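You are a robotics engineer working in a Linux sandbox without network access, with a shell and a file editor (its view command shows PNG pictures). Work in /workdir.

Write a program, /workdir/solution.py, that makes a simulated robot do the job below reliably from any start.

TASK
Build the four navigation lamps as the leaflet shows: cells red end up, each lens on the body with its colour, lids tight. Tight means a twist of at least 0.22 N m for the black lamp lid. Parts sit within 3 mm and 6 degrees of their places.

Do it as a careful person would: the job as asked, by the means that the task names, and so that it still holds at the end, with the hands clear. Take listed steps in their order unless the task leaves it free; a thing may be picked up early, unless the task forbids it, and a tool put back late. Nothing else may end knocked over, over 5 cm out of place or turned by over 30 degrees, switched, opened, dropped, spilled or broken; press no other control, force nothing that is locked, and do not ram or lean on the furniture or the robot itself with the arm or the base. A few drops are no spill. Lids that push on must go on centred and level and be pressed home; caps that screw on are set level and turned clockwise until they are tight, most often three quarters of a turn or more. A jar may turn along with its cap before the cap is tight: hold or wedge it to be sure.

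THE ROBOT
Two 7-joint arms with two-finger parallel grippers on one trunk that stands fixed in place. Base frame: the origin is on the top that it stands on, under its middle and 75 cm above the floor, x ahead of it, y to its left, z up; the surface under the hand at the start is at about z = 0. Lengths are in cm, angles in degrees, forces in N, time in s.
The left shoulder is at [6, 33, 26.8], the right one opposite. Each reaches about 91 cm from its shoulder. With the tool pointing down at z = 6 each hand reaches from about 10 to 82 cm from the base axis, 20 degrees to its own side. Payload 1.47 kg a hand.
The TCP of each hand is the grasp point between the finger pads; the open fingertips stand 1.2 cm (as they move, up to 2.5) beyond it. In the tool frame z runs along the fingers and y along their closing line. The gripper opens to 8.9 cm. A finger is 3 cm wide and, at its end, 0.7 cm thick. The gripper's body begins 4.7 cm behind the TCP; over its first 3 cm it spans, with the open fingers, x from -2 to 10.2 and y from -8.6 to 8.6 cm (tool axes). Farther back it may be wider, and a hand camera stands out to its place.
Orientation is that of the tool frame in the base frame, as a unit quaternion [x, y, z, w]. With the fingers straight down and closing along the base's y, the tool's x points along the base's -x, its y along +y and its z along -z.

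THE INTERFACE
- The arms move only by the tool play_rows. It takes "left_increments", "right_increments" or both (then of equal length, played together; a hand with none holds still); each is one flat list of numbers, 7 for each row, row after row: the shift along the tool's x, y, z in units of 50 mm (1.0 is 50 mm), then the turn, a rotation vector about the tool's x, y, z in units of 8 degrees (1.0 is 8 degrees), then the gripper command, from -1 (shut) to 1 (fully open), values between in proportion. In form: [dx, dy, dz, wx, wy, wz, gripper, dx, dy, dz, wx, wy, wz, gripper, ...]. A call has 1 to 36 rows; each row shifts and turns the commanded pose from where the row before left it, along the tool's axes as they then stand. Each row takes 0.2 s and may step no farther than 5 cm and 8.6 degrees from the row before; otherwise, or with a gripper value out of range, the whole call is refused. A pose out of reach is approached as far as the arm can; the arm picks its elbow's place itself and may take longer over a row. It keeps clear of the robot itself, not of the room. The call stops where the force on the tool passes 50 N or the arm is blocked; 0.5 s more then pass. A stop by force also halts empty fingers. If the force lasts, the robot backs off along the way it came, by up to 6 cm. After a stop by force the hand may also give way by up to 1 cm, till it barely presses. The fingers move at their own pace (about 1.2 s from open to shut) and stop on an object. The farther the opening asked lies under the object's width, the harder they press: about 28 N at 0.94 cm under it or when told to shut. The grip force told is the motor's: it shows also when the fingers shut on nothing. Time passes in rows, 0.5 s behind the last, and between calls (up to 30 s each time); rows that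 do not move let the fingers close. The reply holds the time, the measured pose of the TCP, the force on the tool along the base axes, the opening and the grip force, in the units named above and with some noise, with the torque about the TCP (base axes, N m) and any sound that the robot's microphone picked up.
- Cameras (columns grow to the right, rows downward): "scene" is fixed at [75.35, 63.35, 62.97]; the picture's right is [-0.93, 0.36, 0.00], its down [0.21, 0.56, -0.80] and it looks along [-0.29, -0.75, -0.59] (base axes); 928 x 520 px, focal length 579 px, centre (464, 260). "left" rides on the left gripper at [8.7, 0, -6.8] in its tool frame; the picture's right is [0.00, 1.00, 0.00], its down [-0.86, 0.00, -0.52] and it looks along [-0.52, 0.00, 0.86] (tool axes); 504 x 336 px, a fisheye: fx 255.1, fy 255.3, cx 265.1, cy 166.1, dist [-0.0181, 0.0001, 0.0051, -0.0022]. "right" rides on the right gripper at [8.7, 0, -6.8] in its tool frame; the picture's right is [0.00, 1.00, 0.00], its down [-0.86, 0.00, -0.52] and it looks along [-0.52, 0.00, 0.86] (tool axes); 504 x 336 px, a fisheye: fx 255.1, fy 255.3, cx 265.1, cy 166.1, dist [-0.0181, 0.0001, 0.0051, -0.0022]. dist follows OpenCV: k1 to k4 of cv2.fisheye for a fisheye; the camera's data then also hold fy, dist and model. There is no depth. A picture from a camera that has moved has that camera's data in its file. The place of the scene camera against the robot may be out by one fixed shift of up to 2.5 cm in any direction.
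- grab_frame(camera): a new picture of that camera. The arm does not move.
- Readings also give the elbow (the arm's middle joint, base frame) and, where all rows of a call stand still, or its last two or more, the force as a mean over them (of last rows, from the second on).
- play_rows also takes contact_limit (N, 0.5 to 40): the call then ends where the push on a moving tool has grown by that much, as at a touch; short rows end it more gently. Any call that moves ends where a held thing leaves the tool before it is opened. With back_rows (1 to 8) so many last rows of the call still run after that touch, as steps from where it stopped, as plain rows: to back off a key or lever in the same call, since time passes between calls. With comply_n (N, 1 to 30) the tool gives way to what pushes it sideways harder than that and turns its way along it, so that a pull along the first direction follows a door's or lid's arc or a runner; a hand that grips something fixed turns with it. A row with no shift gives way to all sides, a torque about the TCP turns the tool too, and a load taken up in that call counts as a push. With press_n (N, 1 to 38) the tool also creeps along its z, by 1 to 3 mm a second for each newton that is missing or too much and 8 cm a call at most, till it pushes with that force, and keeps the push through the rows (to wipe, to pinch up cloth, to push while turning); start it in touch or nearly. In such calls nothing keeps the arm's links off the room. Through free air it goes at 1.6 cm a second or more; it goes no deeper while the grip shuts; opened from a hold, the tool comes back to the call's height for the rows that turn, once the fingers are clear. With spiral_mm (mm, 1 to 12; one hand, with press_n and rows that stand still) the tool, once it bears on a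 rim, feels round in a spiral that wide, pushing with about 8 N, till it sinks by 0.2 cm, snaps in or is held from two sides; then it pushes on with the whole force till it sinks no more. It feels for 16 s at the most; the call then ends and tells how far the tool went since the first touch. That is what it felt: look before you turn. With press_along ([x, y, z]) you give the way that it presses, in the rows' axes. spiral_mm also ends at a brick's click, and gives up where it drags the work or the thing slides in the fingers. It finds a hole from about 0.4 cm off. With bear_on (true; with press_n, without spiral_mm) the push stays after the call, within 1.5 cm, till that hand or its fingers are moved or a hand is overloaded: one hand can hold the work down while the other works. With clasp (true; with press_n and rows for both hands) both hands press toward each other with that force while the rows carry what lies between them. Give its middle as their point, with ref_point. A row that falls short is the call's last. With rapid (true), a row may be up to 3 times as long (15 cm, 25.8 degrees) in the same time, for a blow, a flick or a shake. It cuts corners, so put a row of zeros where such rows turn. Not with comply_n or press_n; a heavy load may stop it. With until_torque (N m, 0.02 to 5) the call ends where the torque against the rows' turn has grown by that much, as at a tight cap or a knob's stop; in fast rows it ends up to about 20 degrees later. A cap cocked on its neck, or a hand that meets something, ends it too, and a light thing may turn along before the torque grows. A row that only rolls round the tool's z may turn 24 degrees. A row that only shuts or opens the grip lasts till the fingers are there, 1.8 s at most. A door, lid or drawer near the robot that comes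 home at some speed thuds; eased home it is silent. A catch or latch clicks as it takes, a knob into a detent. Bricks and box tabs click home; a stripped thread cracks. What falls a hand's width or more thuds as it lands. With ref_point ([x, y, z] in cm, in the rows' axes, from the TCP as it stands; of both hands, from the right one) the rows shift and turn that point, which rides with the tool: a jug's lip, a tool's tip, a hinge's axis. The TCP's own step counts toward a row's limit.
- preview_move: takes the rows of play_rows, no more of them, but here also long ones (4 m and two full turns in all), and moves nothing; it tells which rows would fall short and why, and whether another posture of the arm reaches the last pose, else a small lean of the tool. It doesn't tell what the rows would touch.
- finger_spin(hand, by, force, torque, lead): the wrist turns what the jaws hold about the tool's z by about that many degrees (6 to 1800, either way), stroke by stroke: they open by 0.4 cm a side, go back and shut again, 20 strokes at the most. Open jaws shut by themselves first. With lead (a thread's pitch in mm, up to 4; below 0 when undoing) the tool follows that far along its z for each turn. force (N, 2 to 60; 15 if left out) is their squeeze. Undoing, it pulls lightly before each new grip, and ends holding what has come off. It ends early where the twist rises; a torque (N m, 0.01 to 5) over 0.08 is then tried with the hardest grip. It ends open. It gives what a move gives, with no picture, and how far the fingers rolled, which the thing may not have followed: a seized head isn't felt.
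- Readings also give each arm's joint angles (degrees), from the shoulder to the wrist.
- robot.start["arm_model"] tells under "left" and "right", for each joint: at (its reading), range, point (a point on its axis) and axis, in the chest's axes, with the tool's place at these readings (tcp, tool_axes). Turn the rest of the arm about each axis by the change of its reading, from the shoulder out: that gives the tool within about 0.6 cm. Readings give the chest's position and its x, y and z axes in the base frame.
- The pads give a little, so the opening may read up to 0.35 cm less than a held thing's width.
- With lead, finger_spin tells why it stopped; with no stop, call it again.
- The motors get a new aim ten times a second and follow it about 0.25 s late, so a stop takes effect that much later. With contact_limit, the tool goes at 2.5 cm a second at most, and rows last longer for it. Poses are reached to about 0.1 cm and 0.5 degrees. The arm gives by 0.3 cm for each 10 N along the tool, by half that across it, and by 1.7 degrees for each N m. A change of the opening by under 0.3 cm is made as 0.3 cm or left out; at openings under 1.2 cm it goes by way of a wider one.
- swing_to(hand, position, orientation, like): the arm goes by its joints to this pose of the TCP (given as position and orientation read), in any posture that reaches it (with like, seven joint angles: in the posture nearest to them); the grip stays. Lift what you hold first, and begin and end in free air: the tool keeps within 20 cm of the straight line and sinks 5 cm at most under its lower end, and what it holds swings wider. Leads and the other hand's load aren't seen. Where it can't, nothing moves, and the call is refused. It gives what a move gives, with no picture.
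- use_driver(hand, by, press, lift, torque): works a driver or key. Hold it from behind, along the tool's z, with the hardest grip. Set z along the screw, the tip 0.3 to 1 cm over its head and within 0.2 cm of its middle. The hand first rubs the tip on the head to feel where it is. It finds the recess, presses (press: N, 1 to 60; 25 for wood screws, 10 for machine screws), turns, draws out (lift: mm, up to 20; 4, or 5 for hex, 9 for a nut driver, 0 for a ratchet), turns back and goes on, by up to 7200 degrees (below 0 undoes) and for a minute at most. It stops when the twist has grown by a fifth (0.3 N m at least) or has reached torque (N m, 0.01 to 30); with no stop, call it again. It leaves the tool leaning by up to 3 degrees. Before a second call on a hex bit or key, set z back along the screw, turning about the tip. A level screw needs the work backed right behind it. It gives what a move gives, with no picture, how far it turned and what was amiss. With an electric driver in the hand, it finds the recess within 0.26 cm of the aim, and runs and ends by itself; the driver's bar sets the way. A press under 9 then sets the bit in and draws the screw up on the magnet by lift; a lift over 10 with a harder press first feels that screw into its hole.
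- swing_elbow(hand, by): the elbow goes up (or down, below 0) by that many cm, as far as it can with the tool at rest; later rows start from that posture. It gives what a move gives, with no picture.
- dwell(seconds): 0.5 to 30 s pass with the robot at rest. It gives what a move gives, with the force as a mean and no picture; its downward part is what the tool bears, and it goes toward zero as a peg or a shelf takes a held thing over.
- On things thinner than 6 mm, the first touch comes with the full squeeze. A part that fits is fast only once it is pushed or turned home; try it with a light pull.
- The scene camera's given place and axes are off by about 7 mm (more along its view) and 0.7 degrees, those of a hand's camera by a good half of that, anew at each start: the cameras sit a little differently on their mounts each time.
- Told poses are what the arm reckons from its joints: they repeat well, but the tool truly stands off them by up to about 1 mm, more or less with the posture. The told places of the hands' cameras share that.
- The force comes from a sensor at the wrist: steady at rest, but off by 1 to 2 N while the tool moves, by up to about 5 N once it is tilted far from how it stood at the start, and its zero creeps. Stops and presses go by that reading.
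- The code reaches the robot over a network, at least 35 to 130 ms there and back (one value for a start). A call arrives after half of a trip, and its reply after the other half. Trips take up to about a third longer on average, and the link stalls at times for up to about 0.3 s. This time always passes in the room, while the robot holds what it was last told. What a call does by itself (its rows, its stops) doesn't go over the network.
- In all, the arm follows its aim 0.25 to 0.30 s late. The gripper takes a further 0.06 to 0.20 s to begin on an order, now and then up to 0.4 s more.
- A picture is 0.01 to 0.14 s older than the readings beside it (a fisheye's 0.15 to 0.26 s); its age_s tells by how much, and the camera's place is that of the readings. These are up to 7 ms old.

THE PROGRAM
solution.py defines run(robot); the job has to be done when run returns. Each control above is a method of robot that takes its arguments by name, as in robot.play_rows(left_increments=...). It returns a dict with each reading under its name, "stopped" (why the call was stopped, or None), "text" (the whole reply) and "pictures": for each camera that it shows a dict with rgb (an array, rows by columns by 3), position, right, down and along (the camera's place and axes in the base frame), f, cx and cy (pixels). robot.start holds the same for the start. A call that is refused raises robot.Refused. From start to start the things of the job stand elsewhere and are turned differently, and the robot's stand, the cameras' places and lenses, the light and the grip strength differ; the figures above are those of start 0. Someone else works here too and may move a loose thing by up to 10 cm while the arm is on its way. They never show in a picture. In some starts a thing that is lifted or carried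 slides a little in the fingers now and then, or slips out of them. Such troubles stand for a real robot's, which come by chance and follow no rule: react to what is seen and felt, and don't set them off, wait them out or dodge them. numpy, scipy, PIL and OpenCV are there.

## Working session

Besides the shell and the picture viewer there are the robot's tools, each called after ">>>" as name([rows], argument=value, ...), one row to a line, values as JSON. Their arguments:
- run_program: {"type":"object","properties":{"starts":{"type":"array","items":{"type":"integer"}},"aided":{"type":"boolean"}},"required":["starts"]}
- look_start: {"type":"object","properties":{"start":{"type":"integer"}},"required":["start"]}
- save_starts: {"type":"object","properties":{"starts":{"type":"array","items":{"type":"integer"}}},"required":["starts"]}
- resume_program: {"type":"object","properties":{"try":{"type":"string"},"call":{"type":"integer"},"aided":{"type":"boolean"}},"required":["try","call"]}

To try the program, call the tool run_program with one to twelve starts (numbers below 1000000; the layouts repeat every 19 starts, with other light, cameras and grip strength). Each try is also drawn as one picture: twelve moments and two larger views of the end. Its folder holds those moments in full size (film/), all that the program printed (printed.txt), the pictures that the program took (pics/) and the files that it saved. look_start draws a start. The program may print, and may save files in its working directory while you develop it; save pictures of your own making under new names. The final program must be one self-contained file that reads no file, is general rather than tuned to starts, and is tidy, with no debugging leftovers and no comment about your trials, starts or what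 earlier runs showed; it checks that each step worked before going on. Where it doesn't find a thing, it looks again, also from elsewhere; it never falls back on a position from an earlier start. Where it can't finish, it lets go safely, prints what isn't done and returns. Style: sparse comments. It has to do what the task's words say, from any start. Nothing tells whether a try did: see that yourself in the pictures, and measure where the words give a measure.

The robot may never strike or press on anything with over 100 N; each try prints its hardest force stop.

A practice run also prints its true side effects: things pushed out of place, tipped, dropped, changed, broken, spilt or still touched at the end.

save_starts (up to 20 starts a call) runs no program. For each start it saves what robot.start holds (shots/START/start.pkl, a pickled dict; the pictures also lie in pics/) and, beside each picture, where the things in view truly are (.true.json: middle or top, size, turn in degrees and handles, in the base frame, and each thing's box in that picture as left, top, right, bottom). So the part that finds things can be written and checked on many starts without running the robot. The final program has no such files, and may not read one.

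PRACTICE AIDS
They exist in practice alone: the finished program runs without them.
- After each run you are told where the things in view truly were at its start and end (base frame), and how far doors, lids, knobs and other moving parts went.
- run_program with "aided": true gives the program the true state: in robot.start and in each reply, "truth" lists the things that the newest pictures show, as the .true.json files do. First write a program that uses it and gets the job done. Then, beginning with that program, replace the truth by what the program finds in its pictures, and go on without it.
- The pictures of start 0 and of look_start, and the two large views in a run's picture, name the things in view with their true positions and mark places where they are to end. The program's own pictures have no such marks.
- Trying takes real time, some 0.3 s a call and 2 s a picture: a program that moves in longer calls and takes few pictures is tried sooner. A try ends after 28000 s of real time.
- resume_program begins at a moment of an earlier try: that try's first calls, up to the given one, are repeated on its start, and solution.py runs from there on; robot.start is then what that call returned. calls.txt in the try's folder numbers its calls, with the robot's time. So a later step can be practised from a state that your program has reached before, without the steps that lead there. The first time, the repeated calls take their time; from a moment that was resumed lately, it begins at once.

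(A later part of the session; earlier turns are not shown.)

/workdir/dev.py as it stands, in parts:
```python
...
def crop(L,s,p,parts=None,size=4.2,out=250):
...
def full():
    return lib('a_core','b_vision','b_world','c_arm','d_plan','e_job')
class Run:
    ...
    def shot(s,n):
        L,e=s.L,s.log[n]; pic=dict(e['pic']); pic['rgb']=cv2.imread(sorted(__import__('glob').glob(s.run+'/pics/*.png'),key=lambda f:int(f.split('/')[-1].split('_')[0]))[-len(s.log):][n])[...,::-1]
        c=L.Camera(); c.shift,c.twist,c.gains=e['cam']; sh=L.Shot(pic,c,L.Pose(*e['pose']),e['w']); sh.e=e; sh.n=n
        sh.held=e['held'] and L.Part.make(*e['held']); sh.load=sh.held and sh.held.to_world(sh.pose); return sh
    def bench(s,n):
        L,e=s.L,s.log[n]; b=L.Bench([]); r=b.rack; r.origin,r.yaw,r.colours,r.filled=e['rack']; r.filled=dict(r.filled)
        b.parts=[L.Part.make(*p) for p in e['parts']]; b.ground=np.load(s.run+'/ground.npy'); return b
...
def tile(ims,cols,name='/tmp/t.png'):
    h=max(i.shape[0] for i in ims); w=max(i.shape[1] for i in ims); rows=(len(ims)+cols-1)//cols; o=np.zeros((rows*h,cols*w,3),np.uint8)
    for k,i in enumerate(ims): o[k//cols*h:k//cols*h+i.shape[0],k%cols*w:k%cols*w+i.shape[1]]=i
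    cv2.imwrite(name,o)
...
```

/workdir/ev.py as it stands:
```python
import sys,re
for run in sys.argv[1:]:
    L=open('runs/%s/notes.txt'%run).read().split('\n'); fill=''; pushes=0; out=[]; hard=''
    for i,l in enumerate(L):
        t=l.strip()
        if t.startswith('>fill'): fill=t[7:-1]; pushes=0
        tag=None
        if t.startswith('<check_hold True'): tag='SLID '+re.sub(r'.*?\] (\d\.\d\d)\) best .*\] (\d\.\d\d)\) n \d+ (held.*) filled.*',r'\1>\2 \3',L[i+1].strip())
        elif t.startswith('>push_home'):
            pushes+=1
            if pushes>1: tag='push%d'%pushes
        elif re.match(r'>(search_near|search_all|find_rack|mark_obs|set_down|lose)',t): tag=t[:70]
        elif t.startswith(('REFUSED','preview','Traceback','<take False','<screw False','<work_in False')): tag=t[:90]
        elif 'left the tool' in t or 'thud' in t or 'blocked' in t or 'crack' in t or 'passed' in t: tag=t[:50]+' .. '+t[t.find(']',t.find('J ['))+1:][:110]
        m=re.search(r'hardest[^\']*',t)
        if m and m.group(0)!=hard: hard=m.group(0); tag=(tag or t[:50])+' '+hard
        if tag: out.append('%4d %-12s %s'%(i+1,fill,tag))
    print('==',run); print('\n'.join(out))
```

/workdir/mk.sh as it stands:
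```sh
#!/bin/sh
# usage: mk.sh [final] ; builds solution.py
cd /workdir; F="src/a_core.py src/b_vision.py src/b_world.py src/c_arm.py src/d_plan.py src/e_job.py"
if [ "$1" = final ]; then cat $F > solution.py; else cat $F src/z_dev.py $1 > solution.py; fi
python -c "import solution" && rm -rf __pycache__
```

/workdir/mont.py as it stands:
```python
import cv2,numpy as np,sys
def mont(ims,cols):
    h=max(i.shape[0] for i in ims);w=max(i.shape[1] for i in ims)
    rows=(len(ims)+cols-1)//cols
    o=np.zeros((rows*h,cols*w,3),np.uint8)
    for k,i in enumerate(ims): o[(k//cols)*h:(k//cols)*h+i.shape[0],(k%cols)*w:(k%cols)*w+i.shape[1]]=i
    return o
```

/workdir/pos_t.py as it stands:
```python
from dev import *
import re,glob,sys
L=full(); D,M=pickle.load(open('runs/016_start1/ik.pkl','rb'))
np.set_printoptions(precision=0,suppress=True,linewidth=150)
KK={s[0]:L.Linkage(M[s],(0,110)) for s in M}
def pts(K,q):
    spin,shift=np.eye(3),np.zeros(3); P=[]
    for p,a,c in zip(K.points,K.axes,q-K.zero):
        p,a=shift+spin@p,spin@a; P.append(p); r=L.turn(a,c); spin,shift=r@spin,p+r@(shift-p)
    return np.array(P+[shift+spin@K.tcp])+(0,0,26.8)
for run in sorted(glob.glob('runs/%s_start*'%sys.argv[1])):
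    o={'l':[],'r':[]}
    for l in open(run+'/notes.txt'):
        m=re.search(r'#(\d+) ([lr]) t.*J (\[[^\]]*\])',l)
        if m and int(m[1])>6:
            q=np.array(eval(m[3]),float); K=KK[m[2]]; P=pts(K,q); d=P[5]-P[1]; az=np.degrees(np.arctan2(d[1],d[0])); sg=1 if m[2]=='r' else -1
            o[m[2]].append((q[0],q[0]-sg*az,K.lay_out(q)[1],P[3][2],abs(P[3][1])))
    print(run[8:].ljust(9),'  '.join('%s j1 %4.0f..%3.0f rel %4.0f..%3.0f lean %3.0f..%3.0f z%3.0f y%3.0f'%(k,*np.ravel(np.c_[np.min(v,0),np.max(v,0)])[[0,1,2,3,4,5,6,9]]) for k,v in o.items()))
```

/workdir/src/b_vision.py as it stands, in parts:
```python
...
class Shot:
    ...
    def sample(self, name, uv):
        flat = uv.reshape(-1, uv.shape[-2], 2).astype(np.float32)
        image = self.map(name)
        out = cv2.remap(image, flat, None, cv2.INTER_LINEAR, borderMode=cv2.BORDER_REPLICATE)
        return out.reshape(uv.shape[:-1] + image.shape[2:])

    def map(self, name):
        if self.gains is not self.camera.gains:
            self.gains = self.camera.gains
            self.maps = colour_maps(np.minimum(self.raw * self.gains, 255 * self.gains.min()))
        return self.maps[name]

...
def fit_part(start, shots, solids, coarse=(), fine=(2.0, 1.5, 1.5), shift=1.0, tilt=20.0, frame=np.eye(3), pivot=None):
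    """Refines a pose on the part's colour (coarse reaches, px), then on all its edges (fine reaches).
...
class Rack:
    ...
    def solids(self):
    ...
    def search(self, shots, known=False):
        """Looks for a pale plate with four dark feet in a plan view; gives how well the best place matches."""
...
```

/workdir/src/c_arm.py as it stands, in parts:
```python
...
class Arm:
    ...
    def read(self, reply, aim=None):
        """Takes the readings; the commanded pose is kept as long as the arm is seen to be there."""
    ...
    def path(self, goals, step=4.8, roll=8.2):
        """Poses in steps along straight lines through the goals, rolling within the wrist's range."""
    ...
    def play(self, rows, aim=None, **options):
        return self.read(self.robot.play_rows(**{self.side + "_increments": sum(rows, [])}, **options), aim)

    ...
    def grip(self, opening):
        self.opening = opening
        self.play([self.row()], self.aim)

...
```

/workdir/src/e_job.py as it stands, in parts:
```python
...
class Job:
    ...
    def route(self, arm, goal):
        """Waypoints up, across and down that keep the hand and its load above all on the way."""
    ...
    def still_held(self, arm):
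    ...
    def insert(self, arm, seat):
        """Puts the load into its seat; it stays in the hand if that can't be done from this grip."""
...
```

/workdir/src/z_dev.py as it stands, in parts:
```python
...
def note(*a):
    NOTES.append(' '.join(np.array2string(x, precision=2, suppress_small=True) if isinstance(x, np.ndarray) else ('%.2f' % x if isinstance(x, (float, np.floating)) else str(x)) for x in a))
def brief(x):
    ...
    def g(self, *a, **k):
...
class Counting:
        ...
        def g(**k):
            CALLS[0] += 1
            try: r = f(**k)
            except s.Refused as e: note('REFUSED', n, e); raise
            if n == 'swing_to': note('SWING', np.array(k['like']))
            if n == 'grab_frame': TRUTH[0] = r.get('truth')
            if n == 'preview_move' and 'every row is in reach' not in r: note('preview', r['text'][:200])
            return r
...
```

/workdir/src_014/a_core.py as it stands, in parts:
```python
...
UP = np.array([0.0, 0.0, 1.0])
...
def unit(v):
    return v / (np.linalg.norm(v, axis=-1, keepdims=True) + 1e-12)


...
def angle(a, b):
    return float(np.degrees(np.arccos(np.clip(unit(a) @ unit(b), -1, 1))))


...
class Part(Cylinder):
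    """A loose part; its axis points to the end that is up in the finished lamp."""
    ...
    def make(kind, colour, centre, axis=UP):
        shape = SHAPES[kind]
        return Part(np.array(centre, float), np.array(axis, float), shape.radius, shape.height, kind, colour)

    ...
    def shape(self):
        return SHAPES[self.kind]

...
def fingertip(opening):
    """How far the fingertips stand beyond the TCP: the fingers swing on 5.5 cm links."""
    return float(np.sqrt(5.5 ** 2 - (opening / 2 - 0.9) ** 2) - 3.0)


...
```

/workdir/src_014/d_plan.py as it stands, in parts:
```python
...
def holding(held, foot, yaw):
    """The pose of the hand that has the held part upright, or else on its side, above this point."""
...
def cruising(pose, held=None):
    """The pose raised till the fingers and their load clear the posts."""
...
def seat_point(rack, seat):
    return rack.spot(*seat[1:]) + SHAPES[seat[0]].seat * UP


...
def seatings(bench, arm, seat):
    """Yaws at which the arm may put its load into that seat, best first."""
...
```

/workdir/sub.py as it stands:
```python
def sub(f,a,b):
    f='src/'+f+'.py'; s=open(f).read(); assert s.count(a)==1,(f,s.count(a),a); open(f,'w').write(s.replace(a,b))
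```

```bash
cd /workdir && sed -i 's/K.lay_out(q)\[1\]/K.lay_out(q)[2]/' pos_t.py && python pos_t.py 020; cat > nl.py <<'E'
import sys,re
run,a,b=sys.argv[1],int(sys.argv[2]),int(sys.argv[3]); w=int(sys.argv[4]) if len(sys.argv)>4 else 170
for i,l in enumerate(open('runs/%s/notes.txt'%run).read().split('\n')[a-1:b]):
    l=re.sub(r' J \[[^\]]*\]','',l); l=re.sub(r'stopped in row (\d+) \(\w+ hand\): ',r'STOP\1 ',l); l=re.sub(r'; the commanded pose is now the measured one','',l); l=re.sub(r' +',' ',l)
    print(a+i,l[:w])
E
python nl.py 020_start36 352 402; python nl.py 020_start36 516 580
```

```text
_start19  l j1  -15.. 52 rel  -42.. 21 lean  -9.. 33 z 44 y 37  r j1   -5.. 54 rel  -33.. 40 lean -29..  4 z 41 y 43
_start20  l j1  -41.. 39 rel  -38.. 26 lean -15.. 34 z 39 y 39  r j1   -4.. 56 rel  -27.. 31 lean -26..  9 z 42 y 40
_start21  l j1  -67.. 47 rel  -61.. 29 lean -34.. 39 z 40 y 38  r j1   -1.. 55 rel  -23.. 39 lean -17..  9 z 41 y 38
_start26  l j1  -42.. 52 rel  -38.. 40 lean -15.. 33 z 37 y 43  r j1   -4.. 59 rel  -21.. 42 lean -30.. 19 z 42 y 44
_start29  l j1  -51.. 41 rel  -47.. 22 lean -21.. 37 z 42 y 39  r j1   -2..109 rel  -27..115 lean -32.. 49 z 38 y 45
_start32  l j1  -39.. 50 rel  -44.. 25 lean -14.. 37 z 43 y 39  r j1   -8.. 57 rel  -35.. 49 lean -24.. 12 z 41 y 40
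_start33  l j1  -50.. 49 rel  -63.. 40 lean -19.. 36 z 41 y 43  r j1   -4.. 52 rel  -30.. 30 lean -21..  8 z 41 y 40
_start34  l j1  -45.. 42 rel  -44.. 38 lean -15.. 29 z 46 y 43  r j1   -6.. 53 rel  -26.. 33 lean -24..  5 z 41 y 42
_start36  l j1  -52.. 52 rel  -48.. 31 lean -22.. 38 z 37 y 41  r j1   -9.. 48 rel  -21.. 46 lean -32.. 11 z 35 y 45
_start37  l j1  -49.. 47 rel  -55.. 40 lean -27.. 32 z 44 y 43  r j1   -6.. 54 rel  -23.. 32 lean -24..  5 z 41 y 43
_start43  l j1  -31.. 60 rel  -34.. 40 lean -19.. 28 z 39 y 43  r j1   -4.. 38 rel  -24.. 25 lean -29..  4 z 37 y 36
_start48  l j1  -37.. 40 rel  -60.. 32 lean -19.. 33 z 43 y 36  r j1   -1.. 70 rel  -28.. 60 lean -32.. 51 z 36 y 43
352  #186 shot58
353  >refine (cell[70.86, -32.6, 2.48]/[-0.005, -0.014, 1.0] (shot57 shot58))
354  fit cell[70.91, -32.61, 2.35]/[-0.028, -0.01, 1.0] 0.85
355  fit cell[70.86, -32.63, 2.36]/[-0.0, -0.0, 1.0] 0.75
356  <refine cell[70.86, -32.63, 2.36]/[-0.0, -0.0, 1.0]
357  #187 r t300 P[70.86, -32.67, 8.64] y180 l0 err [ 0. -0.04 0.05] w 3.07 F [ 0.2 -1.4 0. ] 
358  #188 r t302 P[70.84, -32.65, 6.31] y180 l0 err [-0.02 -0.02 -0.03] w 3.07 F [ 0.3 -0.7 0. ] 
359  #189 shot59
360  >refine (cell[70.86, -32.63, 2.36]/[-0.0, -0.0, 1.0] (shot57 shot58 shot59))
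361  fit cell[70.93, -32.64, 2.37]/[-0.045, -0.006, 0.999] 0.75
362  <refine cell[70.93, -32.64, 2.37]/[-0.045, -0.006, 0.999]
363  #190 r t304 P[70.85, -32.66, 6.32] y180 l0 err [-0.01 -0.03 -0.02] w 1.40 F [ 0.2 -0.9 0. ] 
364  #191 r t304 P[70.86, -32.69, 8.97] y180 l0 err [ 0. -0.06 0.13] w 1.40 F [ 0.1 -0.6 0. ] 
365  <take True
366  >insert (right (cell 1 -1))
367  >line_up (right (cell 1 -1))
368  #193 r t309 P[50.58, -14.97, 19.03] y-93 l2 err [-0.05 -0.15 0.04] w 1.40 F [ 0.4 -0.9 -0.1] 
369  #194 shot60
370  >check_hold (right shot60)
371  <check_hold False
372  fits check_hold (cell[50.56, -15.06, 15.12]/[0.005, -0.007, 1.0] 0.59) best (cell[50.57, -15.01, 15.19]/[0.006, -0.021, 1.0] 0.78) n 6 held cell[0.1, -0.01, 3.84]/[-0.05
373  rack [55.97 -8.01 0.03] 87.10 0.89
374  <line_up 267.10
375  >work_in (right (cell 1 -1) 267.10)
376  >push_home (right P[50.6, -14.8, 8.3] y-93 l3)
377  #195 r t313 P[50.62, -14.88, 12.45] y-93 l3 err [ 0.02 -0.08 0.05] w 1.40 F [ 0.1 -0.7 0.3] 
378  #196 r t314 P[50.62, -14.74, 11.9] y-93 l3 err [ 0.05 -0.01 3.8 ] w 1.40 F [ 0.1 -0.4 0.7] STOP5 the force on the tool changed by as much as was asked; the commanded pos
379  #197 shot61
380  >check_hold (right shot61)
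381  <check_hold False
382  fits check_hold (cell[50.62, -14.85, 8.06]/[0.003, -0.006, 1.0] 0.78) best (cell[50.62, -14.86, 8.07]/[0.004, 0.005, 1.0] 0.82) n 6 held cell[0.09, -0.02, 3.84]/[-0.058,
383  rack [55.99 -8.02 0.05] 87.03 0.96
384  >push_home (right P[50.61, -14.81, 8.32] y-93 l3)
385  #198 r t315 P[50.6, -14.75, 12.41] y-93 l3 err [-0.02 -0.01 -0.01] w 1.40 F [ 0.4 -1. 0.1] 
386  #199 r t317 P[50.61, -14.85, 12.39] y-93 l3 err [ 0. -0.04 -0.03] w 1.40 F [ 0.4 -0.7 0.1] 
387  #200 r t318 P[50.6, -14.74, 11.9] y-93 l3 err [-0. 0.02 3.78] w 1.40 F [ 0. -0.2 0.8] STOP4 the force on the tool changed by as much as was asked; the commanded pose now
388  #201 shot62
389  >check_hold (right shot62)
390  <check_hold False
391  fits check_hold (cell[50.64, -14.88, 8.07]/[0.001, 0.002, 1.0] 0.73) best (cell[50.64, -14.89, 8.08]/[0.001, 0.011, 1.0] 0.76) n 6 held cell[0.09, 0.0, 3.83]/[-0.057, 0.
392  rack [55.98 -8. 0.05] 87.05 0.96
393  >push_home (right P[50.56, -14.93, 8.32] y-93 l3)
394  #202 r t319 P[50.59, -14.77, 12.4] y-93 l4 err [-0.01 -0.03 -0.02] w 1.40 F [ 0.1 -0.7 0. ] 
395  #203 r t320 P[50.59, -15.0, 12.37] y-93 l3 err [ 0.03 -0.07 -0.05] w 1.40 F [ 0.5 -0.6 0.1] 
396  #204 r t322 P[50.57, -14.88, 11.92] y-93 l3 err [ 0.04 -0.03 3.8 ] w 1.40 F [ 0.4 -0.6 0.9] STOP5 the force on the tool changed by as much as was asked; the commanded po
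397  #205 shot63
398  >check_hold (right shot63)
399  <check_hold False
400  fits check_hold (cell[50.6, -15.01, 8.08]/[-0.0, 0.002, 1.0] 0.71) best (cell[50.6, -15.05, 8.07]/[0.001, 0.023, 1.0] 0.73) n 6 held cell[0.1, -0.01, 3.84]/[-0.057, 0.01
401  rack [55.98 -8.04 0.07] 86.98 0.94
402  >push_home (right P[50.58, -14.69, 8.35] y-93 l3)
516  <check_hold False
517  fits check_hold (cell[50.32, -14.95, 8.08]/[-0.004, 0.005, 1.0] 0.62) best (cell[50.31, -14.97, 8.12]/[-0.003, 0.022, 1.0] 0.80) n 6 held cell[0.03, -0.05, 3.77]/[-0.023
518  rack [55.96 -8.01 0.05] 87.05 0.95
519  #258 r t373 P[50.27, -14.8, 18.78] y-93 l3 err [-0.03 0.03 -0.04] w 1.40 F [ 0.5 -0.7 -0.3] 
520  <work_in False
521  >set_down (right (cell 1 -1))
522  #260 r t377 P[41.94, -13.97, 8.72] y-150 l2 err [-0.11 -0. 0.01] w 1.40 F [ 0.3 -0.7 0.1] 
523  #261 shot77
524  >check_hold (right shot77)
525  <check_hold False
526  fits check_hold (cell[41.93, -14.05, 4.92]/[0.001, 0.003, 1.0] 0.59) best (cell[41.89, -14.07, 4.88]/[0.015, 0.009, 1.0] 0.69) n 6 held cell[0.04, 0.01, 3.8]/[-0.023, 0.
527  #262 r t380 P[42.04, -13.97, 6.34] y-150 l2 err [-0.01 -0. 0.63] w 1.40 F [ 0.5 -1.1 0.5] STOP12 the force on the tool changed by as much as was asked; the commanded pos
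528  #263 r t381 P[42.04, -13.97, 6.33] y-150 l2 err [ 0. 0. -0.01] w 2.60 F [ 0.6 -1. 0.3] 
529  #264 r t382 P[42.0, -14.0, 10.32] y-150 l2 err [-0.04 -0.03 -0.02] w 2.60 F [ 0.6 -0.9 -0.1] 
530  >take ((right cell[42.03, -14.05, 2.53]/[0.002, 0.001, 1.0] P[42.04, -14.04, 6.51] y-150 l0 3.16))
531  #266 r t386 P[42.05, -14.04, 15.07] y140 l0 err [ 0.02 0.01 -0.03] w 3.07 F [ 0.2 -0.8 0. ] 
532  #267 shot78
533  >search_near (right [42.03, -14.05, 2.53])
534  #268 r t388 P[42.29, -16.03, 21.99] y98 l0 err [-0.01 -0. -0.01] w 8.89 F [ 0.3 -0.8 0.1] 
535  #269 shot79
536  #270 r t392 P[43.79, -13.14, 21.98] y-152 l0 err [-0.01 -0.02 -0.02] w 8.89 F [ 0.4 -0.9 0.1] 
537  #271 shot80
538  #272 r t396 P[40.51, -12.69, 22.06] y-42 l0 err [-0.04 0.01 0.06] w 8.89 F [ 0.4 -1.1 0.1] 
539  #273 shot81
540  >find_rack (right (shot79 shot80 shot81))
541  rack [55.98 -8.03 0. ] 87.08 0.96
542 parts (red lens[43.1, 19.99, 3.19]/[-0.006, 0.006, 1.0] green lens[51.6, 11.19, 3.21]/[-0.003, -0.006, 1.0] yellow lens[51.62, 20.0, 3.22]/[-0.005, -0.006, 1.0] white len
543  <take False
544  >take ((right cell[41.62, -14.33, 2.32]/[0.011, 0.006, 1.0] P[41.66, -14.3, 6.3] y-150 l1 3.16))
545  #275 r t399 P[41.67, -14.33, 15.06] y-80 l0 err [ 0.05 -0. -0.04] w 3.12 F [ 0.3 -0.8 0.5] 
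546  #276 shot82
547  #277 r t403 P[41.63, -14.34, 10.7] y-150 l1 err [-0.03 -0.04 -0.08] w 3.12 F [ 0.3 -1.2 0.2] 
548  #278 shot83
549  >refine (cell[41.62, -14.33, 2.32]/[0.011, 0.006, 1.0] (shot82 shot83))
550  fit cell[41.63, -14.3, 2.37]/[-0.001, -0.01, 1.0] 0.85
551  fit cell[41.63, -14.32, 2.37]/[-0.0, -0.0, 1.0] 0.85
552  <refine cell[41.63, -14.32, 2.37]/[-0.0, -0.0, 1.0]
553  #279 r t404 P[41.62, -14.33, 8.52] y-150 l0 err [-0.01 -0.01 -0.09] w 3.12 F [ 0.5 -0.7 0. ] 
554  #280 r t406 P[41.59, -14.34, 6.37] y-150 l0 err [-0.04 -0.02 0.01] w 3.12 F [ 0.1 -1. 0.2] 
555  #281 shot84
556  >refine (cell[41.63, -14.32, 2.37]/[-0.0, -0.0, 1.0] (shot82 shot83 shot84))
557  fit cell[41.65, -14.3, 2.43]/[-0.01, 0.002, 1.0] 0.83
558  fit cell[41.64, -14.3, 2.43]/[-0.0, 0.0, 1.0] 0.80
559  <refine cell[41.64, -14.3, 2.43]/[-0.0, 0.0, 1.0]
560  #282 r t407 P[41.59, -14.34, 6.37] y-150 l0 err [-0.04 -0.02 0.01] w 1.40 F [ 0.2 -1.1 0.2] 
561  #283 r t408 P[41.63, -14.33, 8.83] y-150 l0 err [ 0. -0.01 -0.03] w 1.40 F [ 0.5 -0.9 0. ] 
562  <take True
563  >insert (right (cell 1 -1))
564  >line_up (right (cell 1 -1))
565  #285 r t412 P[50.59, -15.04, 18.9] y-93 l0 err [-0.03 -0.04 -0.08] w 1.40 F [ 0.3 -0.8 0. ] 
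566  #286 shot85
567  >check_hold (right shot85)
568  <check_hold False
569  fits check_hold (cell[50.56, -15.0, 15.0]/[0.009, 0.0, 1.0] 0.65) best (cell[50.57, -14.99, 15.06]/[0.009, 0.007, 1.0] 0.88) n 6 held cell[0.06, -0.02, 3.84]/[0.004, 0.0
570  rack [55.96 -7.99 0.02] 87.11 0.89
571  <line_up 267.11
572  >work_in (right (cell 1 -1) 267.11)
573  >push_home (right P[50.59, -14.98, 8.3] y-93 l0)
574  #287 r t416 P[50.56, -14.99, 12.33] y-93 l0 err [-0.03 -0.01 -0.07] w 1.40 F [ 0.3 -0.8 -0.1] 
575  #288 r t419 P[50.59, -14.97, 8.36] y-93 l0 err [-0. 0.01 0.26] w 1.40 F [ 0.6 -0.8 1. ] STOP13 the force on the tool changed by as much as was asked; the commanded pose 
576  <work_in True
577  #289 r t420 P[50.58, -14.97, 8.35] y-93 l0 err [-0.01 0. -0.01] w 2.68 F [ 0.6 -1. 0.4] 
578  #290 r t422 P[50.59, -14.96, 12.4] y-93 l0 err [0. 0.01 0.04] w 2.68 F [ 0.6 -0.9 0.2] 
579  >confirm (right (cell 1 -1) cell[50.59, -14.9, 4.51]/[0.001, 0.002, 1.0])
580  #291 shot86
```

```bash
cd /workdir && cat > /tmp/q.py <<'E'
import sys; sys.path.insert(0,'/workdir')
from dev import *
L=full(); np.set_printoptions(precision=2,suppress=True,linewidth=150)
R=Run(L,'020_start36')
for n in list(range(57,78))+[85,86]:
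    e=R.log[n]; s=R.shot(n); p=s.load
    T=[t for t in e['truth'] if t['name']=='blue cell']
    ref=p.centre if p else np.array([70.9,-32.6,2.4]) if n<80 else np.array([50.6,-14.9,4.5])
    t=min(T,key=lambda t:np.linalg.norm(t['centre']-ref))
    print(n,ref,p and p.axis,t['centre'],t.get('tilt'),{k:v for k,v in t.items() if k not in('centre','name','tilt','box','size')} if n==61 else '')
tile([crop(L,R.shot(n),R.shot(n).load or L.Part.make('cell','blue',(70.93,-32.64,2.37)),size=4,out=330) for n in (57,58,59,60,61,63)],3)
E
python /tmp/q.py
```

```text
57 [ 70.9 -32.6   2.4] None [70.9, -32.7, 2.5] 0 
58 [ 70.9 -32.6   2.4] None [70.9, -32.7, 2.5] 0 
59 [ 70.9 -32.6   2.4] None [70.9, -32.7, 2.5] 0 
60 [ 50.58 -15.05  15.08] [-0.   -0.01  1.  ] [50.6, -15.1, 15.2] 2 
61 [ 50.64 -14.85   8.06] [-0.   -0.01  1.  ] [50.6, -15.0, 8.1] 5 {'yaw': 102.0, 'foot_top_z': [5.5, 10.6]}
62 [ 50.62 -14.87   8.07] [-0.  0.  1.] [50.7, -15.1, 8.1] 5 
63 [ 50.61 -15.02   8.09] [0. 0. 1.] [50.6, -15.2, 8.1] 6 
64 [ 50.63 -14.76   8.03] [-0.  0.  1.] [50.7, -15.0, 8.1] 7 
65 [ 50.79 -14.84   8.08] [ 0. -0.  1.] [50.8, -15.1, 8.1] 6 
66 [ 50.58 -14.86   8.08] [-0.  0.  1.] [50.6, -15.1, 8.1] 7 
67 [ 50.79 -14.85   8.06] [-0.  0.  1.] [50.8, -15.1, 8.1] 7 
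68 [ 50.48 -14.93   8.07] [ 0. -0.  1.] [50.5, -15.2, 8.1] 7 
69 [ 50.66 -15.06   8.07] [ 0. -0.  1.] [50.7, -15.3, 8.1] 7 
70 [ 50.65 -14.75   8.06] [0.   0.01 1.  ] [50.7, -15.0, 8.1] 7 
71 [ 50.81 -15.     8.09] [ 0. -0.  1.] [50.9, -15.3, 8.1] 7 
72 [ 50.42 -14.7    8.05] [ 0. -0.  1.] [50.4, -14.9, 8.1] 6 
73 [ 50.81 -14.74   8.06] [-0. -0.  1.] [50.8, -15.0, 8.1] 7 
74 [ 50.45 -15.07   8.1 ] [ 0. -0.  1.] [50.5, -15.3, 8.1] 7 
75 [ 50.96 -14.94   8.11] [-0. -0.  1.] [51.0, -15.2, 8.1] 7 
76 [ 50.34 -14.94   8.07] [-0.  0.  1.] [50.3, -15.2, 8.1] 8 
77 [ 41.89 -14.01   4.95] [0. 0. 1.] [41.8, -14.1, 4.9] 6 
85 [ 50.59 -14.98  14.96] [0. 0. 1.] [50.6, -15.0, 15.1] 1 
86 [ 50.6 -14.9   4.5] None [50.6, -14.9, 4.5] 0 
```

View /tmp/t.png

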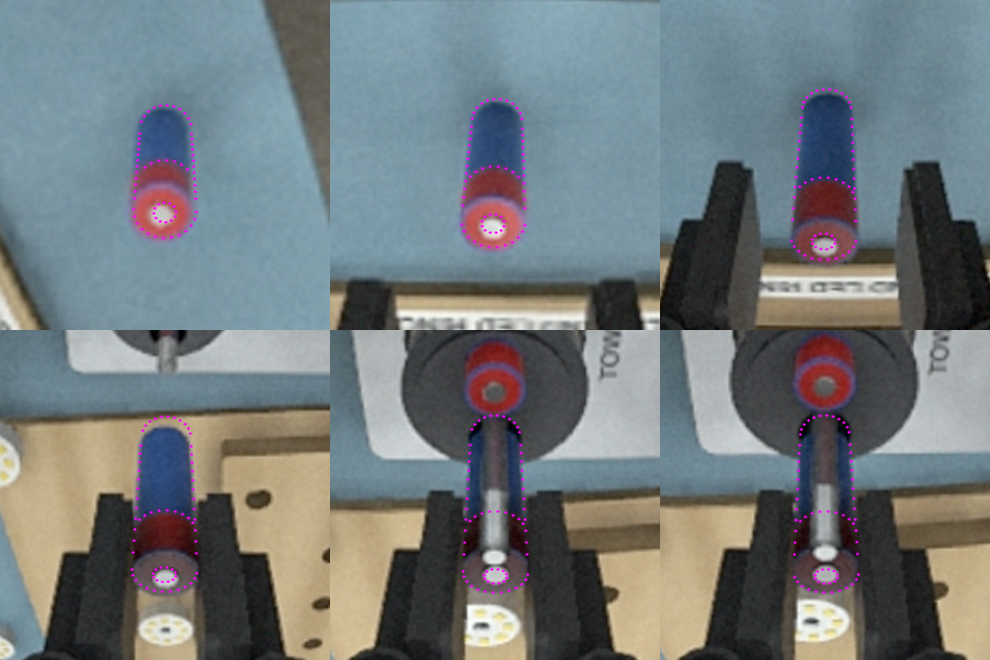

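```bash
cd /workdir && python nl.py 020_start48 1030 1112 150 | grep -v -E "shot[0-9]+$|>check_hold|<check_hold"; echo; python nl.py 020_start21 360 385 200;  python nl.py 020_start21 771 790 200
```

```text
1030  fit lid[64.86, 23.07, 1.59]/[0.0, 0.0, 1.0] 0.88
1031  <refine lid[64.86, 23.07, 1.59]/[0.0, 0.0, 1.0]
1032  #531 l t854 P[64.86, 23.03, 5.71] y-165 l0 err [ 0. -0.04 -0.02] w 7.17 F [ 0. 0. -0.1] 
1033  #532 l t856 P[64.89, 23.04, 3.44] y-165 l0 err [ 0.03 -0.03 0.01] w 7.17 F [0. 0.2 0. ] 
1035  >refine (lid[64.86, 23.07, 1.59]/[0.0, 0.0, 1.0] (shot135 shot136 shot137))
1036  fit lid[64.87, 23.08, 1.62]/[0.014, 0.011, 1.0] 0.85
1037  fit lid[64.88, 23.07, 1.64]/[0.0, 0.0, 1.0] 0.81
1038  <refine lid[64.88, 23.07, 1.64]/[0.0, 0.0, 1.0]
1039  #534 l t858 P[64.91, 23.04, 3.46] y-165 l0 err [ 0.05 -0.03 0.03] w 5.29 F [-0.4 0. 0.4] 
1040  #535 l t859 P[64.86, 23.06, 5.95] y-165 l0 err [ 0. -0.01 0.02] w 5.29 F [-0.4 0.1 -0.4] 
1041  <take True
1042  >insert (left (lid 3 0))
1043  >line_up (left (lid 3 0))
1044  #537 l t863 P[50.49, 13.57, 15.02] y-75 l0 err [ 0.02 0.05 -0.09] w 5.29 F [-0.1 0.1 -0.4] 
1048  fits check_hold (lid[50.42, 13.54, 13.19]/[0.007, -0.002, 1.0] 0.29) best (lid[50.51, 13.56, 13.41]/[0.008, -0.019, 1.0] 0.57) n 21 held lid[-0.02, -
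1049  rack [55.59 7.48 0.06] 90.12 1.00
1050  <line_up 285
1051  >work_in (left (lid 3 0) 285)
1052  >push_home (left P[50.63, 13.5, 12.29] y-75 l0)
1053  #539 l t865 P[50.62, 13.53, 13.95] y-75 l0 err [-0.01 0.03 -0.04] w 5.29 F [-0.2 0.1 -0.2] 
1054  #540 l t866 P[50.66, 13.52, 13.38] y-75 l0 err [0.03 0.02 1.29] w 5.29 F [-0.2 0.3 0. ] STOP4 the force on the tool changed by as much as was asked; 
1058  fits check_hold (lid[50.59, 13.48, 11.56]/[-0.001, 0.002, 1.0] 0.35) best (lid[50.57, 13.64, 11.77]/[-0.004, -0.025, 1.0] 0.56) n 21 held lid[-0.03, 
1059  rack [55.59 7.5 0.06] 90.16 0.98
1060  >push_home (left P[50.65, 13.52, 12.29] y-75 l0)
1061  #542 l t867 P[50.62, 13.54, 14.03] y-75 l0 err [-0.04 0.02 0.04] w 5.29 F [-0.2 0.3 -0.3] 
1062  #543 l t869 P[50.63, 13.54, 14.01] y-75 l0 err [-0.02 0.02 0.02] w 5.29 F [-0.1 0.4 -0.4] 
1063  #544 l t870 P[50.54, 13.53, 13.29] y-75 l0 err [-0.11 0.01 1.2 ] w 5.29 F [-1. 0.6 0. ] STOP4 the force on the tool changed by as much as was asked; 
1067  fits check_hold (lid[50.51, 13.5, 11.48]/[-0.003, 0.001, 1.0] 0.37) best (lid[50.53, 13.51, 11.55]/[0.001, -0.022, 1.0] 0.43) n 6 held lid[-0.03, -0.
1068  rack [55.59 7.5 0.05] 90.08 1.00
1069  >push_home (left P[50.66, 13.39, 12.26] y-75 l0)
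1070  #546 l t871 P[50.59, 13.52, 14.05] y-75 l0 err [ 0.05 -0.01 0.09] w 5.29 F [-0.2 0.2 -0.5] 
1071  #547 l t873 P[50.69, 13.38, 14.05] y-75 l0 err [ 0.03 -0.01 0.09] w 5.29 F [-0.1 0.4 -0.5] 
1072  #548 l t874 P[50.69, 13.38, 13.4] y-75 l0 err [ 0.03 -0.01 1.34] w 5.29 F [-0.3 0.4 -0.2] STOP5 the force on the tool changed by as much as was asked
1076  fits check_hold (lid[50.63, 13.36, 11.56]/[0.001, -0.004, 1.0] 0.25) best (lid[50.63, 13.34, 11.48]/[0.003, -0.001, 1.0] 0.42) n 6 held lid[-0.03, -0
1077  rack [55.59 7.48 0.07] 90.15 1.00
1078  >push_home (left P[50.6, 13.64, 12.39] y-75 l0)
1079  #550 l t875 P[50.72, 13.38, 14.16] y-75 l0 err [0.03 0. 0.07] w 5.29 F [-0.2 0.4 0.2] 
1080  #551 l t876 P[50.61, 13.65, 14.15] y-75 l0 err [0.01 0.01 0.06] w 5.29 F [-0.3 0.1 -0.2] 
1081  #552 l t878 P[50.59, 13.55, 13.31] y-75 l0 err [-0.01 -0.09 1.12] w 5.29 F [-1.9 -1.1 1. ] STOP5 the force on the tool changed by as much as was aske
1085  fits check_hold (lid[50.55, 13.53, 11.37]/[0.003, -0.001, 1.0] 0.31) best (lid[50.48, 13.76, 11.71]/[0.022, -0.095, 0.995] 0.63) n 21 held lid[-0.03,
1086  rack [55.58 7.52 0.05] 90.11 0.98
1087  >push_home (left P[50.74, 13.51, 12.39] y-75 l0)
1088  #554 l t879 P[50.65, 13.71, 14.05] y-75 l0 err [ 0.06 0.16 -0.04] w 5.29 F [-0.2 0.2 -0.5] 
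1089  #555 l t880 P[50.72, 13.66, 14.04] y-75 l0 err [-0.02 0.15 -0.05] w 5.29 F [-0.1 0.1 -0.3] 
1090  #556 l t882 P[50.8, 13.45, 13.47] y-75 l0 err [0.04 0.1 1.28] w 5.29 F [-0.7 0.3 0. ] STOP4 the force on the tool changed by as much as was asked; th
1094  fits check_hold (lid[50.74, 13.42, 11.52]/[-0.006, 0.0, 1.0] 0.38) best (lid[50.74, 13.42, 11.55]/[-0.003, -0.015, 1.0] 0.42) n 6 held lid[-0.02, -0.
1095  rack [55.57 7.5 0.06] 90.15 1.00
1096  >push_home (left P[50.49, 13.56, 12.4] y-75 l0)
1097  #558 l t883 P[50.78, 13.46, 14.08] y-75 l0 err [-0.02 0.01 -0.02] w 5.29 F [-0.1 0.2 -0.3] 
1098  #559 l t884 P[50.51, 13.59, 14.07] y-75 l0 err [ 0.02 0.03 -0.03] w 5.29 F [-0.1 0.2 -0.4] 
1099  #560 l t886 P[50.51, 13.55, 12.71] y-75 l0 err [ 0.02 -0.01 0.51] w 5.24 F [-0.4 0.4 0.6] STOP6 the force on the tool changed by as much as was asked
1100  <work_in True
1101  >screw (left (lid 3 0))
1102  #561 l t890 P[50.43, 13.54, 12.71] y21 l0 err None w 5.24 F [-0.4 -2.7 0.9] 
1103  #562 l t891 P[50.47, 13.6, 12.7] y21 l0 err [ 0.04 0.06 -0.01] w 6.36 F [0. 0.1 0.1] 
1104  #563 l t892 P[50.57, 13.53, 12.57] y21 l0 err [ 0.01 0.04 -0.06] w 6.36 F [-0.4 0.4 0.1] 
1105  #564 l t894 P[50.58, 13.53, 12.55] y-64 l0 err [ 0.02 0.04 -0.08] w 6.36 F [-0.2 0.1 -0.1] 
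1106  #565 l t897 P[50.51, 13.48, 12.57] y-64 l0 err [-0.05 -0.01 -0.06] w 5.32 F [-4.6 0.1 1.5] 
1107  #566 l t900 P[50.54, 13.52, 12.47] y8 l0 err None w 5.32 F [-5. 1.5 2.8] 
1108  #567 l t902 P[50.54, 13.53, 12.47] y8 l0 err [0. 0.01 0. ] w 6.41 F [-0.3 0.2 -0.3] 
1109  #568 l t903 P[50.59, 13.48, 12.47] y8 l0 err [ 0.03 -0.01 -0.08] w 6.41 F [-0.3 0.3 0. ] 
1110  #569 l t906 P[50.67, 13.46, 12.48] y-64 l0 err [ 0.11 -0.03 -0.07] w 6.44 F [0.1 0.3 0. ] 
1111  #570 l t908 P[50.54, 13.43, 12.48] y-64 l0 err [-0.02 -0.06 -0.07] w 5.32 F [-1.7 -1.9 0.2] 
1112  #571 l t911 P[50.58, 13.55, 12.38] y8 l0 err None w 5.32 F [-3.2 0.3 0.9] 

360  #188 r t310 P[59.99, -26.39, 9.79] y-180 l0 err [-0.04 0.05 0. ] w 1.44 F [ 0. -0.1 0.1] 
361  <take True
362  >insert (right (cell 1 -1))
363  >line_up (right (cell 1 -1))
364  #190 r t313 P[56.3, -20.74, 19.06] y-149 l0 err [ 6.93 -10.49 0.04] w 0.00 F [-0.3 0.1 0.4] STOP8 the held thing left the tool ['heard: thud']
365  #191 r t314 P[56.28, -20.77, 19.09] y-149 l0 err [-0.02 -0.03 0.03] w 0.00 F [-0.4 0.2 0.4] 
366  >search_near (right [56.3, -20.74, 19.06])
367  #192 r t317 P[55.21, -19.09, 22.05] y-56 l0 err [ 0.02 -0.01 0.05] w 8.84 F [-0.2 -0.1 0.2] 
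368  #193 shot60
369  #194 r t322 P[58.22, -20.28, 22.07] y-166 l0 err [-0.02 -0.01 0.07] w 8.84 F [0. 0.1 0.2] 
370  #195 shot61
371  #196 r t326 P[56.05, -22.78, 22.05] y84 l0 err [-0.03 -0.05 0.05] w 8.84 F [0.1 0.1 0.4] 
372  #197 shot62
373 parts (red lens[43.0, 25.07, 3.29]/[-0.001, 0.001, 1.0] green lens[49.5, 17.25, 3.25]/[-0.0, -0.005, 1.0] yellow lens[51.52, 25.06, 3.24]/[-0.007, -0.001, 1.0] white lens[42.97, 16.27, 3.23]/[0.001, -
374  >take ((right cell[58.15, -23.32, 4.88]/[0.002, -0.0, 1.0] P[58.15, -23.33, 8.86] y-165 l0 3.16))
375  #199 r t328 P[58.18, -23.3, 15.14] y125 l0 err [0.03 0.02 0.04] w 3.11 F [0.1 0.1 0.3] 
376  #200 shot63
377  #201 r t332 P[58.1, -23.34, 13.33] y-165 l0 err [-0.05 -0.01 -0.01] w 3.11 F [ 0.2 -0.1 0.7] 
378  #202 shot64
379  >refine (cell[58.15, -23.32, 4.88]/[0.002, -0.0, 1.0] (shot63 shot64))
380  fit cell[58.16, -23.32, 4.93]/[-0.003, -0.001, 1.0] 0.94
381  fit cell[58.16, -23.32, 4.93]/[-0.0, -0.0, 1.0] 0.93
382  <refine cell[58.16, -23.32, 4.93]/[-0.0, -0.0, 1.0]
383  #203 r t333 P[58.18, -23.34, 11.21] y-165 l0 err [ 0.02 -0.02 0.04] w 3.11 F [ 0.1 -0.1 0.7] 
384  #204 r t335 P[58.09, -23.37, 8.99] y-165 l0 err [-0.07 -0.05 0.07] w 3.11 F [0.2 0.3 0.2] 
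385  #205 shot65
771  >insert (left (lid 0 0))
772  >line_up (left (lid 0 0))
773  #382 l t585 P[62.1, 14.49, 14.99] y174 l0 err [ 2.77 23.81 -0.12] w 1.44 F [ 0.1 -0.1 0.2] STOP5 the held thing left the tool ['heard: thud']
774  #383 l t586 P[62.09, 14.51, 15.14] y174 l0 err [-0.01 0.02 0.02] w 0.00 F [0.1 0. 0.2] 
775  >search_near (left [62.1, 14.49, 14.99])
776  #384 l t590 P[62.03, 16.51, 21.97] y-88 l0 err [-0.01 0.02 -0.03] w 8.84 F [ 0.2 0. -0.1] 
777  #385 shot113
778  #386 l t594 P[63.99, 13.82, 21.92] y162 l0 err [-0.01 -0.04 -0.08] w 8.84 F [0.2 0. 0.1] 
779  #387 shot114
780  #388 l t598 P[60.84, 12.92, 21.98] y52 l0 err [-0.02 0. -0.02] w 8.84 F [ 0.3 -0.1 0.2] 
781  #389 shot115
782 parts (lid[43.01, 33.9, 1.56]/[-0.03, 0.011, 0.999] lid[60.01, 25.07, 1.55]/[-0.006, 0.021, 1.0] lid[51.5, 33.9, 1.56]/[-0.013, 0.02, 1.0] lid[62.49, 16.99, 1.49]/[0.008, 0.027, 1.0]) wanted []
783  >take ((left lid[43.01, 33.9, 1.56]/[-0.03, 0.011, 0.999] P[42.96, 33.93, 3.4] y180 l2 7.20))
784  #391 l t602 P[42.95, 33.88, 15.07] y109 l0 err [-0.06 -0.02 -0.03] w 7.10 F [ 0.2 -0.1 0.2] 
785  #392 shot116
786  #393 l t605 P[42.9, 33.87, 8.15] y-180 l2 err [-0.06 -0.06 -0.01] w 7.10 F [ 0.1 -0.2 0.4] 
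787  #394 shot117
788  >refine (lid[43.01, 33.9, 1.56]/[-0.03, 0.011, 0.999] (shot116 shot117))
789  fit lid[42.98, 33.85, 1.64]/[-0.011, 0.01, 1.0] 1.00
790  fit lid[42.98, 33.85, 1.63]/[-0.0, 0.0, 1.0] 1.00
```

```bash
cd /workdir && python nl.py 020_start48 1112 1124 330; python - <<'E'
import re,glob,numpy as np
out=[]
for run in sorted(glob.glob('/workdir/runs/0[12][07]_start*')):
    try: L=open(run+'/notes.txt').read().split('\n')
    except: continue
    row=[]
    for i,l in enumerate(L):
        if l.strip().startswith('>screw'):
            prev=[x for x in L[:i] if ' P[' in x and '#' in x][-1]; y=float(re.search(r'\] y(-?\d+)',prev)[1]); z0=float(re.search(r'P\[[^,]*,[^,]*, ([\d.]+)',prev)[1]); tot=0;j=i+1;sp=[]
            while not L[j].strip().startswith('<screw'):
                m=re.search(r'\] y(-?\d+) l\d+ err (\S+)',L[j])
                if m:
                    y2=float(m[1]); r=re.search(r'rolled[^\d-]*(-?[\d.]+)',L[j])
                    if r: tot+=float(r[1]); sp.append(r[1])
                    elif m[2]=='None': tot+=(y-y2)%360
                    y=y2
                j+=1
            row.append('%d%s'%(tot,'*' if len(sp)>1 else ''))
    print(run[14:],row)
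E
```

```text
1112  #571 l t911 P[50.58, 13.55, 12.38] y8 l0 err None w 5.32 F [-3.2 0.3 0.9] 
1113  #572 l t912 P[50.6, 13.48, 12.31] y8 l0 err [ 0.02 -0.07 -0.07] w 6.33 F [-0.4 0.4 -0.1] 
1114  #573 l t913 P[50.6, 13.4, 12.47] y8 l0 err [ 0.04 -0.09 0. ] w 6.33 F [-0.4 0.4 -0.1] 
1115  #574 l t916 P[50.63, 13.43, 12.46] y-134 l0 err [ 0.07 -0.06 -0.01] w 6.33 F [-0.1 0.3 -0.3] 
1116  #575 l t956 P[50.47, 13.56, 12.4] y116 l0 err None w 6.55 F [-0.2 0.2 0. ] the twist at the wrist rose to the torque asked for ['fingers rolled: 510.0', 'strokes: 5']
1117  <screw True
1118  #576 l t957 P[50.47, 13.56, 12.4] y116 l0 err [0. 0. 0.] w 6.55 F [-0.1 0.2 0.1] 
1119  #577 l t959 P[50.44, 13.56, 16.4] y116 l0 err [-0.03 0. 0. ] w 6.55 F [-0.2 0.2 -0.1] 
1120  >confirm (left (lid 3 0) lid[50.52, 13.62, 10.45]/[0.008, -0.005, 1.0])
1121  #578 shot144
1122  rack [55.57 7.51 0.04] 90.27 1.00
1123  fits confirm (lid[50.55, 13.5, 10.5]/[0.001, 0.003, 1.0] 0.96) best (lid[50.55, 13.5, 10.5]/[0.001, 0.003, 1.0] 0.96) n 1 held None filled 20
1124 #579 l t962 P[39.87, 40.0, 26.01] y-168 l0 err [-0.13 0. 0.01] w 6.55 F [-0.1 -0.2 -0.4] 
017_start10 ['1093', '1051', '1103', '1102']
017_start11 ['1044', '1051', '1051', '1097']
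017_start12 ['1054', '1095', '1093', '1054']
017_start13 ['1107', '1092', '1052', '1051']
017_start16 ['1148', '1163', '1092', '1051']
017_start3 ['1094', '1095', '1204', '1051']
017_start4 ['1083', '1193', '1121', '1050']
017_start5 ['1105', '1092', '1055', '1050']
017_start6 ['1081', '1093', '1049', '1126']
017_start7 ['1098', '1084', '1094', '1051']
017_start8 ['1083', '1082', '1100', '1050']
017_start9 ['1082', '1045', '1093', '1050']
020_start19 ['1099', '1118', '1127', '1103']
020_start20 ['1081', '1098', '1092', '1050']
020_start21 ['1084', '1091', '1094', '1103']
020_start26 ['1094', '1045', '1093', '1102']
020_start29 ['1092', '1051', '1052', '1096']
020_start32 ['1083', '1103', '1102', '1057']
020_start33 ['1105', '1093', '1043', '1049']
020_start34 ['1045', '1051', '1050', '1096']
020_start36 ['1051', '1080', '1092', '1052']
020_start37 ['1091', '1101', '1101', '1094']
020_start43 ['1114', '1093', '1101', '1054']
020_start48 ['1093', '1052', '1051', '1350']
```

```bash
cd /workdir && cat > tilt_t.py <<'E'
import sys,glob; from dev import *
from multiprocessing import Pool
L=full(); np.set_printoptions(precision=2,suppress=True,linewidth=150)
def one(run):
    R=Run(L,run); g=R.log; out=[]; tl=set()
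    for n in range(3,len(g)):
        if g[n]['tag']=='survey':
            for t in g[n]['truth']:
                if any(k in t['name'] for k in ('blue cell','ring','lens','lid')) and 'board' not in t['name']: tl.add((t['name'].split()[-1],t['tilt']))
        if g[n]['held'] and g[n]['tag'] in ('line_up',) and not g[n-1]['held']:
            s=R.shot(n); b=R.bench(n); was=s.load; s.load=None
            if was.kind not in('cell','lens'): continue
            at,axes=s.pose; up_in_tool=L.UP@np.array(g[n-1]['pose'][1])
            T=min([t for t in g[n-1]['truth'] if was.kind in t['name'] and 'board' not in t['name']] or [dict(centre=np.zeros(3),tilt=99)],key=lambda t:np.linalg.norm(t['centre']-np.array(g[n-1]['pose'][0])))
            if T['tilt']>0: continue
            closing=L.unit(axes[:,1]*(1,1,0)); frame=np.c_[np.cross(closing,L.UP),closing,L.UP]
            pinch=at+(L.fingertip(2*was.radius)-was.shape.bite/2)*axes[:,2]
            row=[was.kind,run[5:],n,np.degrees((was.axis@axes)[0]-up_in_tool[0])]
            for ty,sh in ((0.3,(.02,.06,.03)),(2.,(.02,.06,.03)),(2.,(.05,.06,.05)),(1.,(.05,.06,.05))):
                p,a=L.fit_part(was,[s],b.solids(),(),(4.,3.,2.,1.5,1.5),sh,(.6,ty,.01),frame,pinch)
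                row+=[np.degrees((p.axis@axes)[0]-up_in_tool[0]),a]
            out.append(row)
    return out,tl
res=Pool(8).map(one,sorted(glob.glob('runs/0[12][07]_start*/log.pkl')and[r for r in glob.glob('runs/017_*')+glob.glob('runs/020_*')]))
print(sorted(set().union(*[r[1] for r in res])))
for kind in ('cell','lens'):
    rows=[r for o,_ in res for r in o if r[0]==kind]; A=np.array([r[3:] for r in rows]); ok=A[:,2]>.0
    print(kind,len(A),'mean',A.mean(0),'\n sd',A.std(0),'\n p95',np.percentile(abs(A),95,axis=0))
    for r in rows:
        if max(abs(r[3]),abs(r[6]),abs(r[8]))>2.2: print(r[1:3],np.array(r[3:]))
E
python tilt_t.py
```

```text
[('cell', 0), ('cell', 90), ('lens', 0), ('lens', 13), ('lens', 14), ('ring', 0), ('ring', 18), ('ring', 19), ('ring', 20), ('ring', 21), ('ring', 23), ('ring', 24)]
cell 193 mean [-0.02  0.02  0.68  0.43  0.7   0.26  0.75  0.22  0.75] 
 sd [0.27 0.28 0.12 0.74 0.1  0.57 0.08 0.39 0.09] 
 p95 [0.11 0.2  0.83 1.61 0.83 0.99 0.84 0.69 0.86]
['017_start16', 61] [-0.    0.    0.26 -2.87  0.36 -2.49  0.34 -0.25  0.3 ]
['020_start36', 60] [-2.56 -2.62  0.59 -3.24  0.61 -3.48  0.67 -3.21  0.65]
['020_start43', 39] [-0.   -0.04  0.41 -2.33  0.51 -2.44  0.52 -1.18  0.46]
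['020_start43', 60] [-2.52 -2.53  0.54 -0.09  0.7  -0.41  0.71 -0.92  0.72]
['020_start48', 54] [-0.   -0.01  0.29  2.55  0.49  1.1   0.67  0.79  0.68]
lens 94 mean [0.02 0.07 0.82 0.13 0.82 0.12 0.84 0.11 0.84] 
 sd [0.07 0.1  0.06 0.16 0.06 0.15 0.05 0.15 0.05] 
 p95 [0.16 0.23 0.91 0.37 0.91 0.34 0.92 0.34 0.92]
```

```bash
cd /workdir && python - <<'E'
from sub import sub
sub('e_job','if angle(new.axis, UP) < 2.5:','if angle(new.axis, UP) < 6:')
E
cat > src/x_drop.py <<'E'

import random
_lineup = Job.line_up
DROP = dict(rng=None, left=0)
def line_up(self, arm, seat):
    if DROP['rng'] is None:
        DROP['rng'] = rng = random.Random(int(self.robot.start['pictures']['left']['rgb'].astype(int).sum()))
        DROP['at'] = set(rng.sample(range(0, 8), 1) + rng.sample(range(8, 12), 1) + rng.sample(range(12, 16), 1) + rng.sample(range(16, 20), 1))
    rng = DROP['rng']
    yaw = next(seatings(self.bench, arm, seat), None)
    if len(self.rack.filled) in DROP['at'] and yaw is not None:
        DROP['at'].discard(len(self.rack.filled))
        goal = cruising(holding(arm.held, seat_point(self.rack, seat), yaw), arm.held)
        poses = arm.path(self.route(arm, goal))
        dist = np.array([np.linalg.norm((p.at - goal.at)[:2]) for p in poses])
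        k = max(int(np.argmax(dist <= rng.uniform(0, 20))) - 2, 2)
        rows = arm.rows(poses[:k + 1]); arm.opening = 2 * arm.held.radius + 1.0
        rows += arm.rows((poses + poses[-1:] * 4)[k:k + 4])
        arm.play(rows[-36:]); arm.grip(0.0)
        note('>DROPPED', arm.held.kind, brief(arm.pose), 'seat', seat_point(self.rack, seat))
        self.still_held(arm)
        return None
    return _lineup(self, arm, seat)
Job.line_up = line_up
E
./mk.sh src/x_drop.py; sed -i "s/search_near|search_all|find_rack/DROPPED|search_near|search_all|find_rack/; s/tag=t\[:70\]/tag=t[:90]/" ev.py
```

```text
(no output)
```

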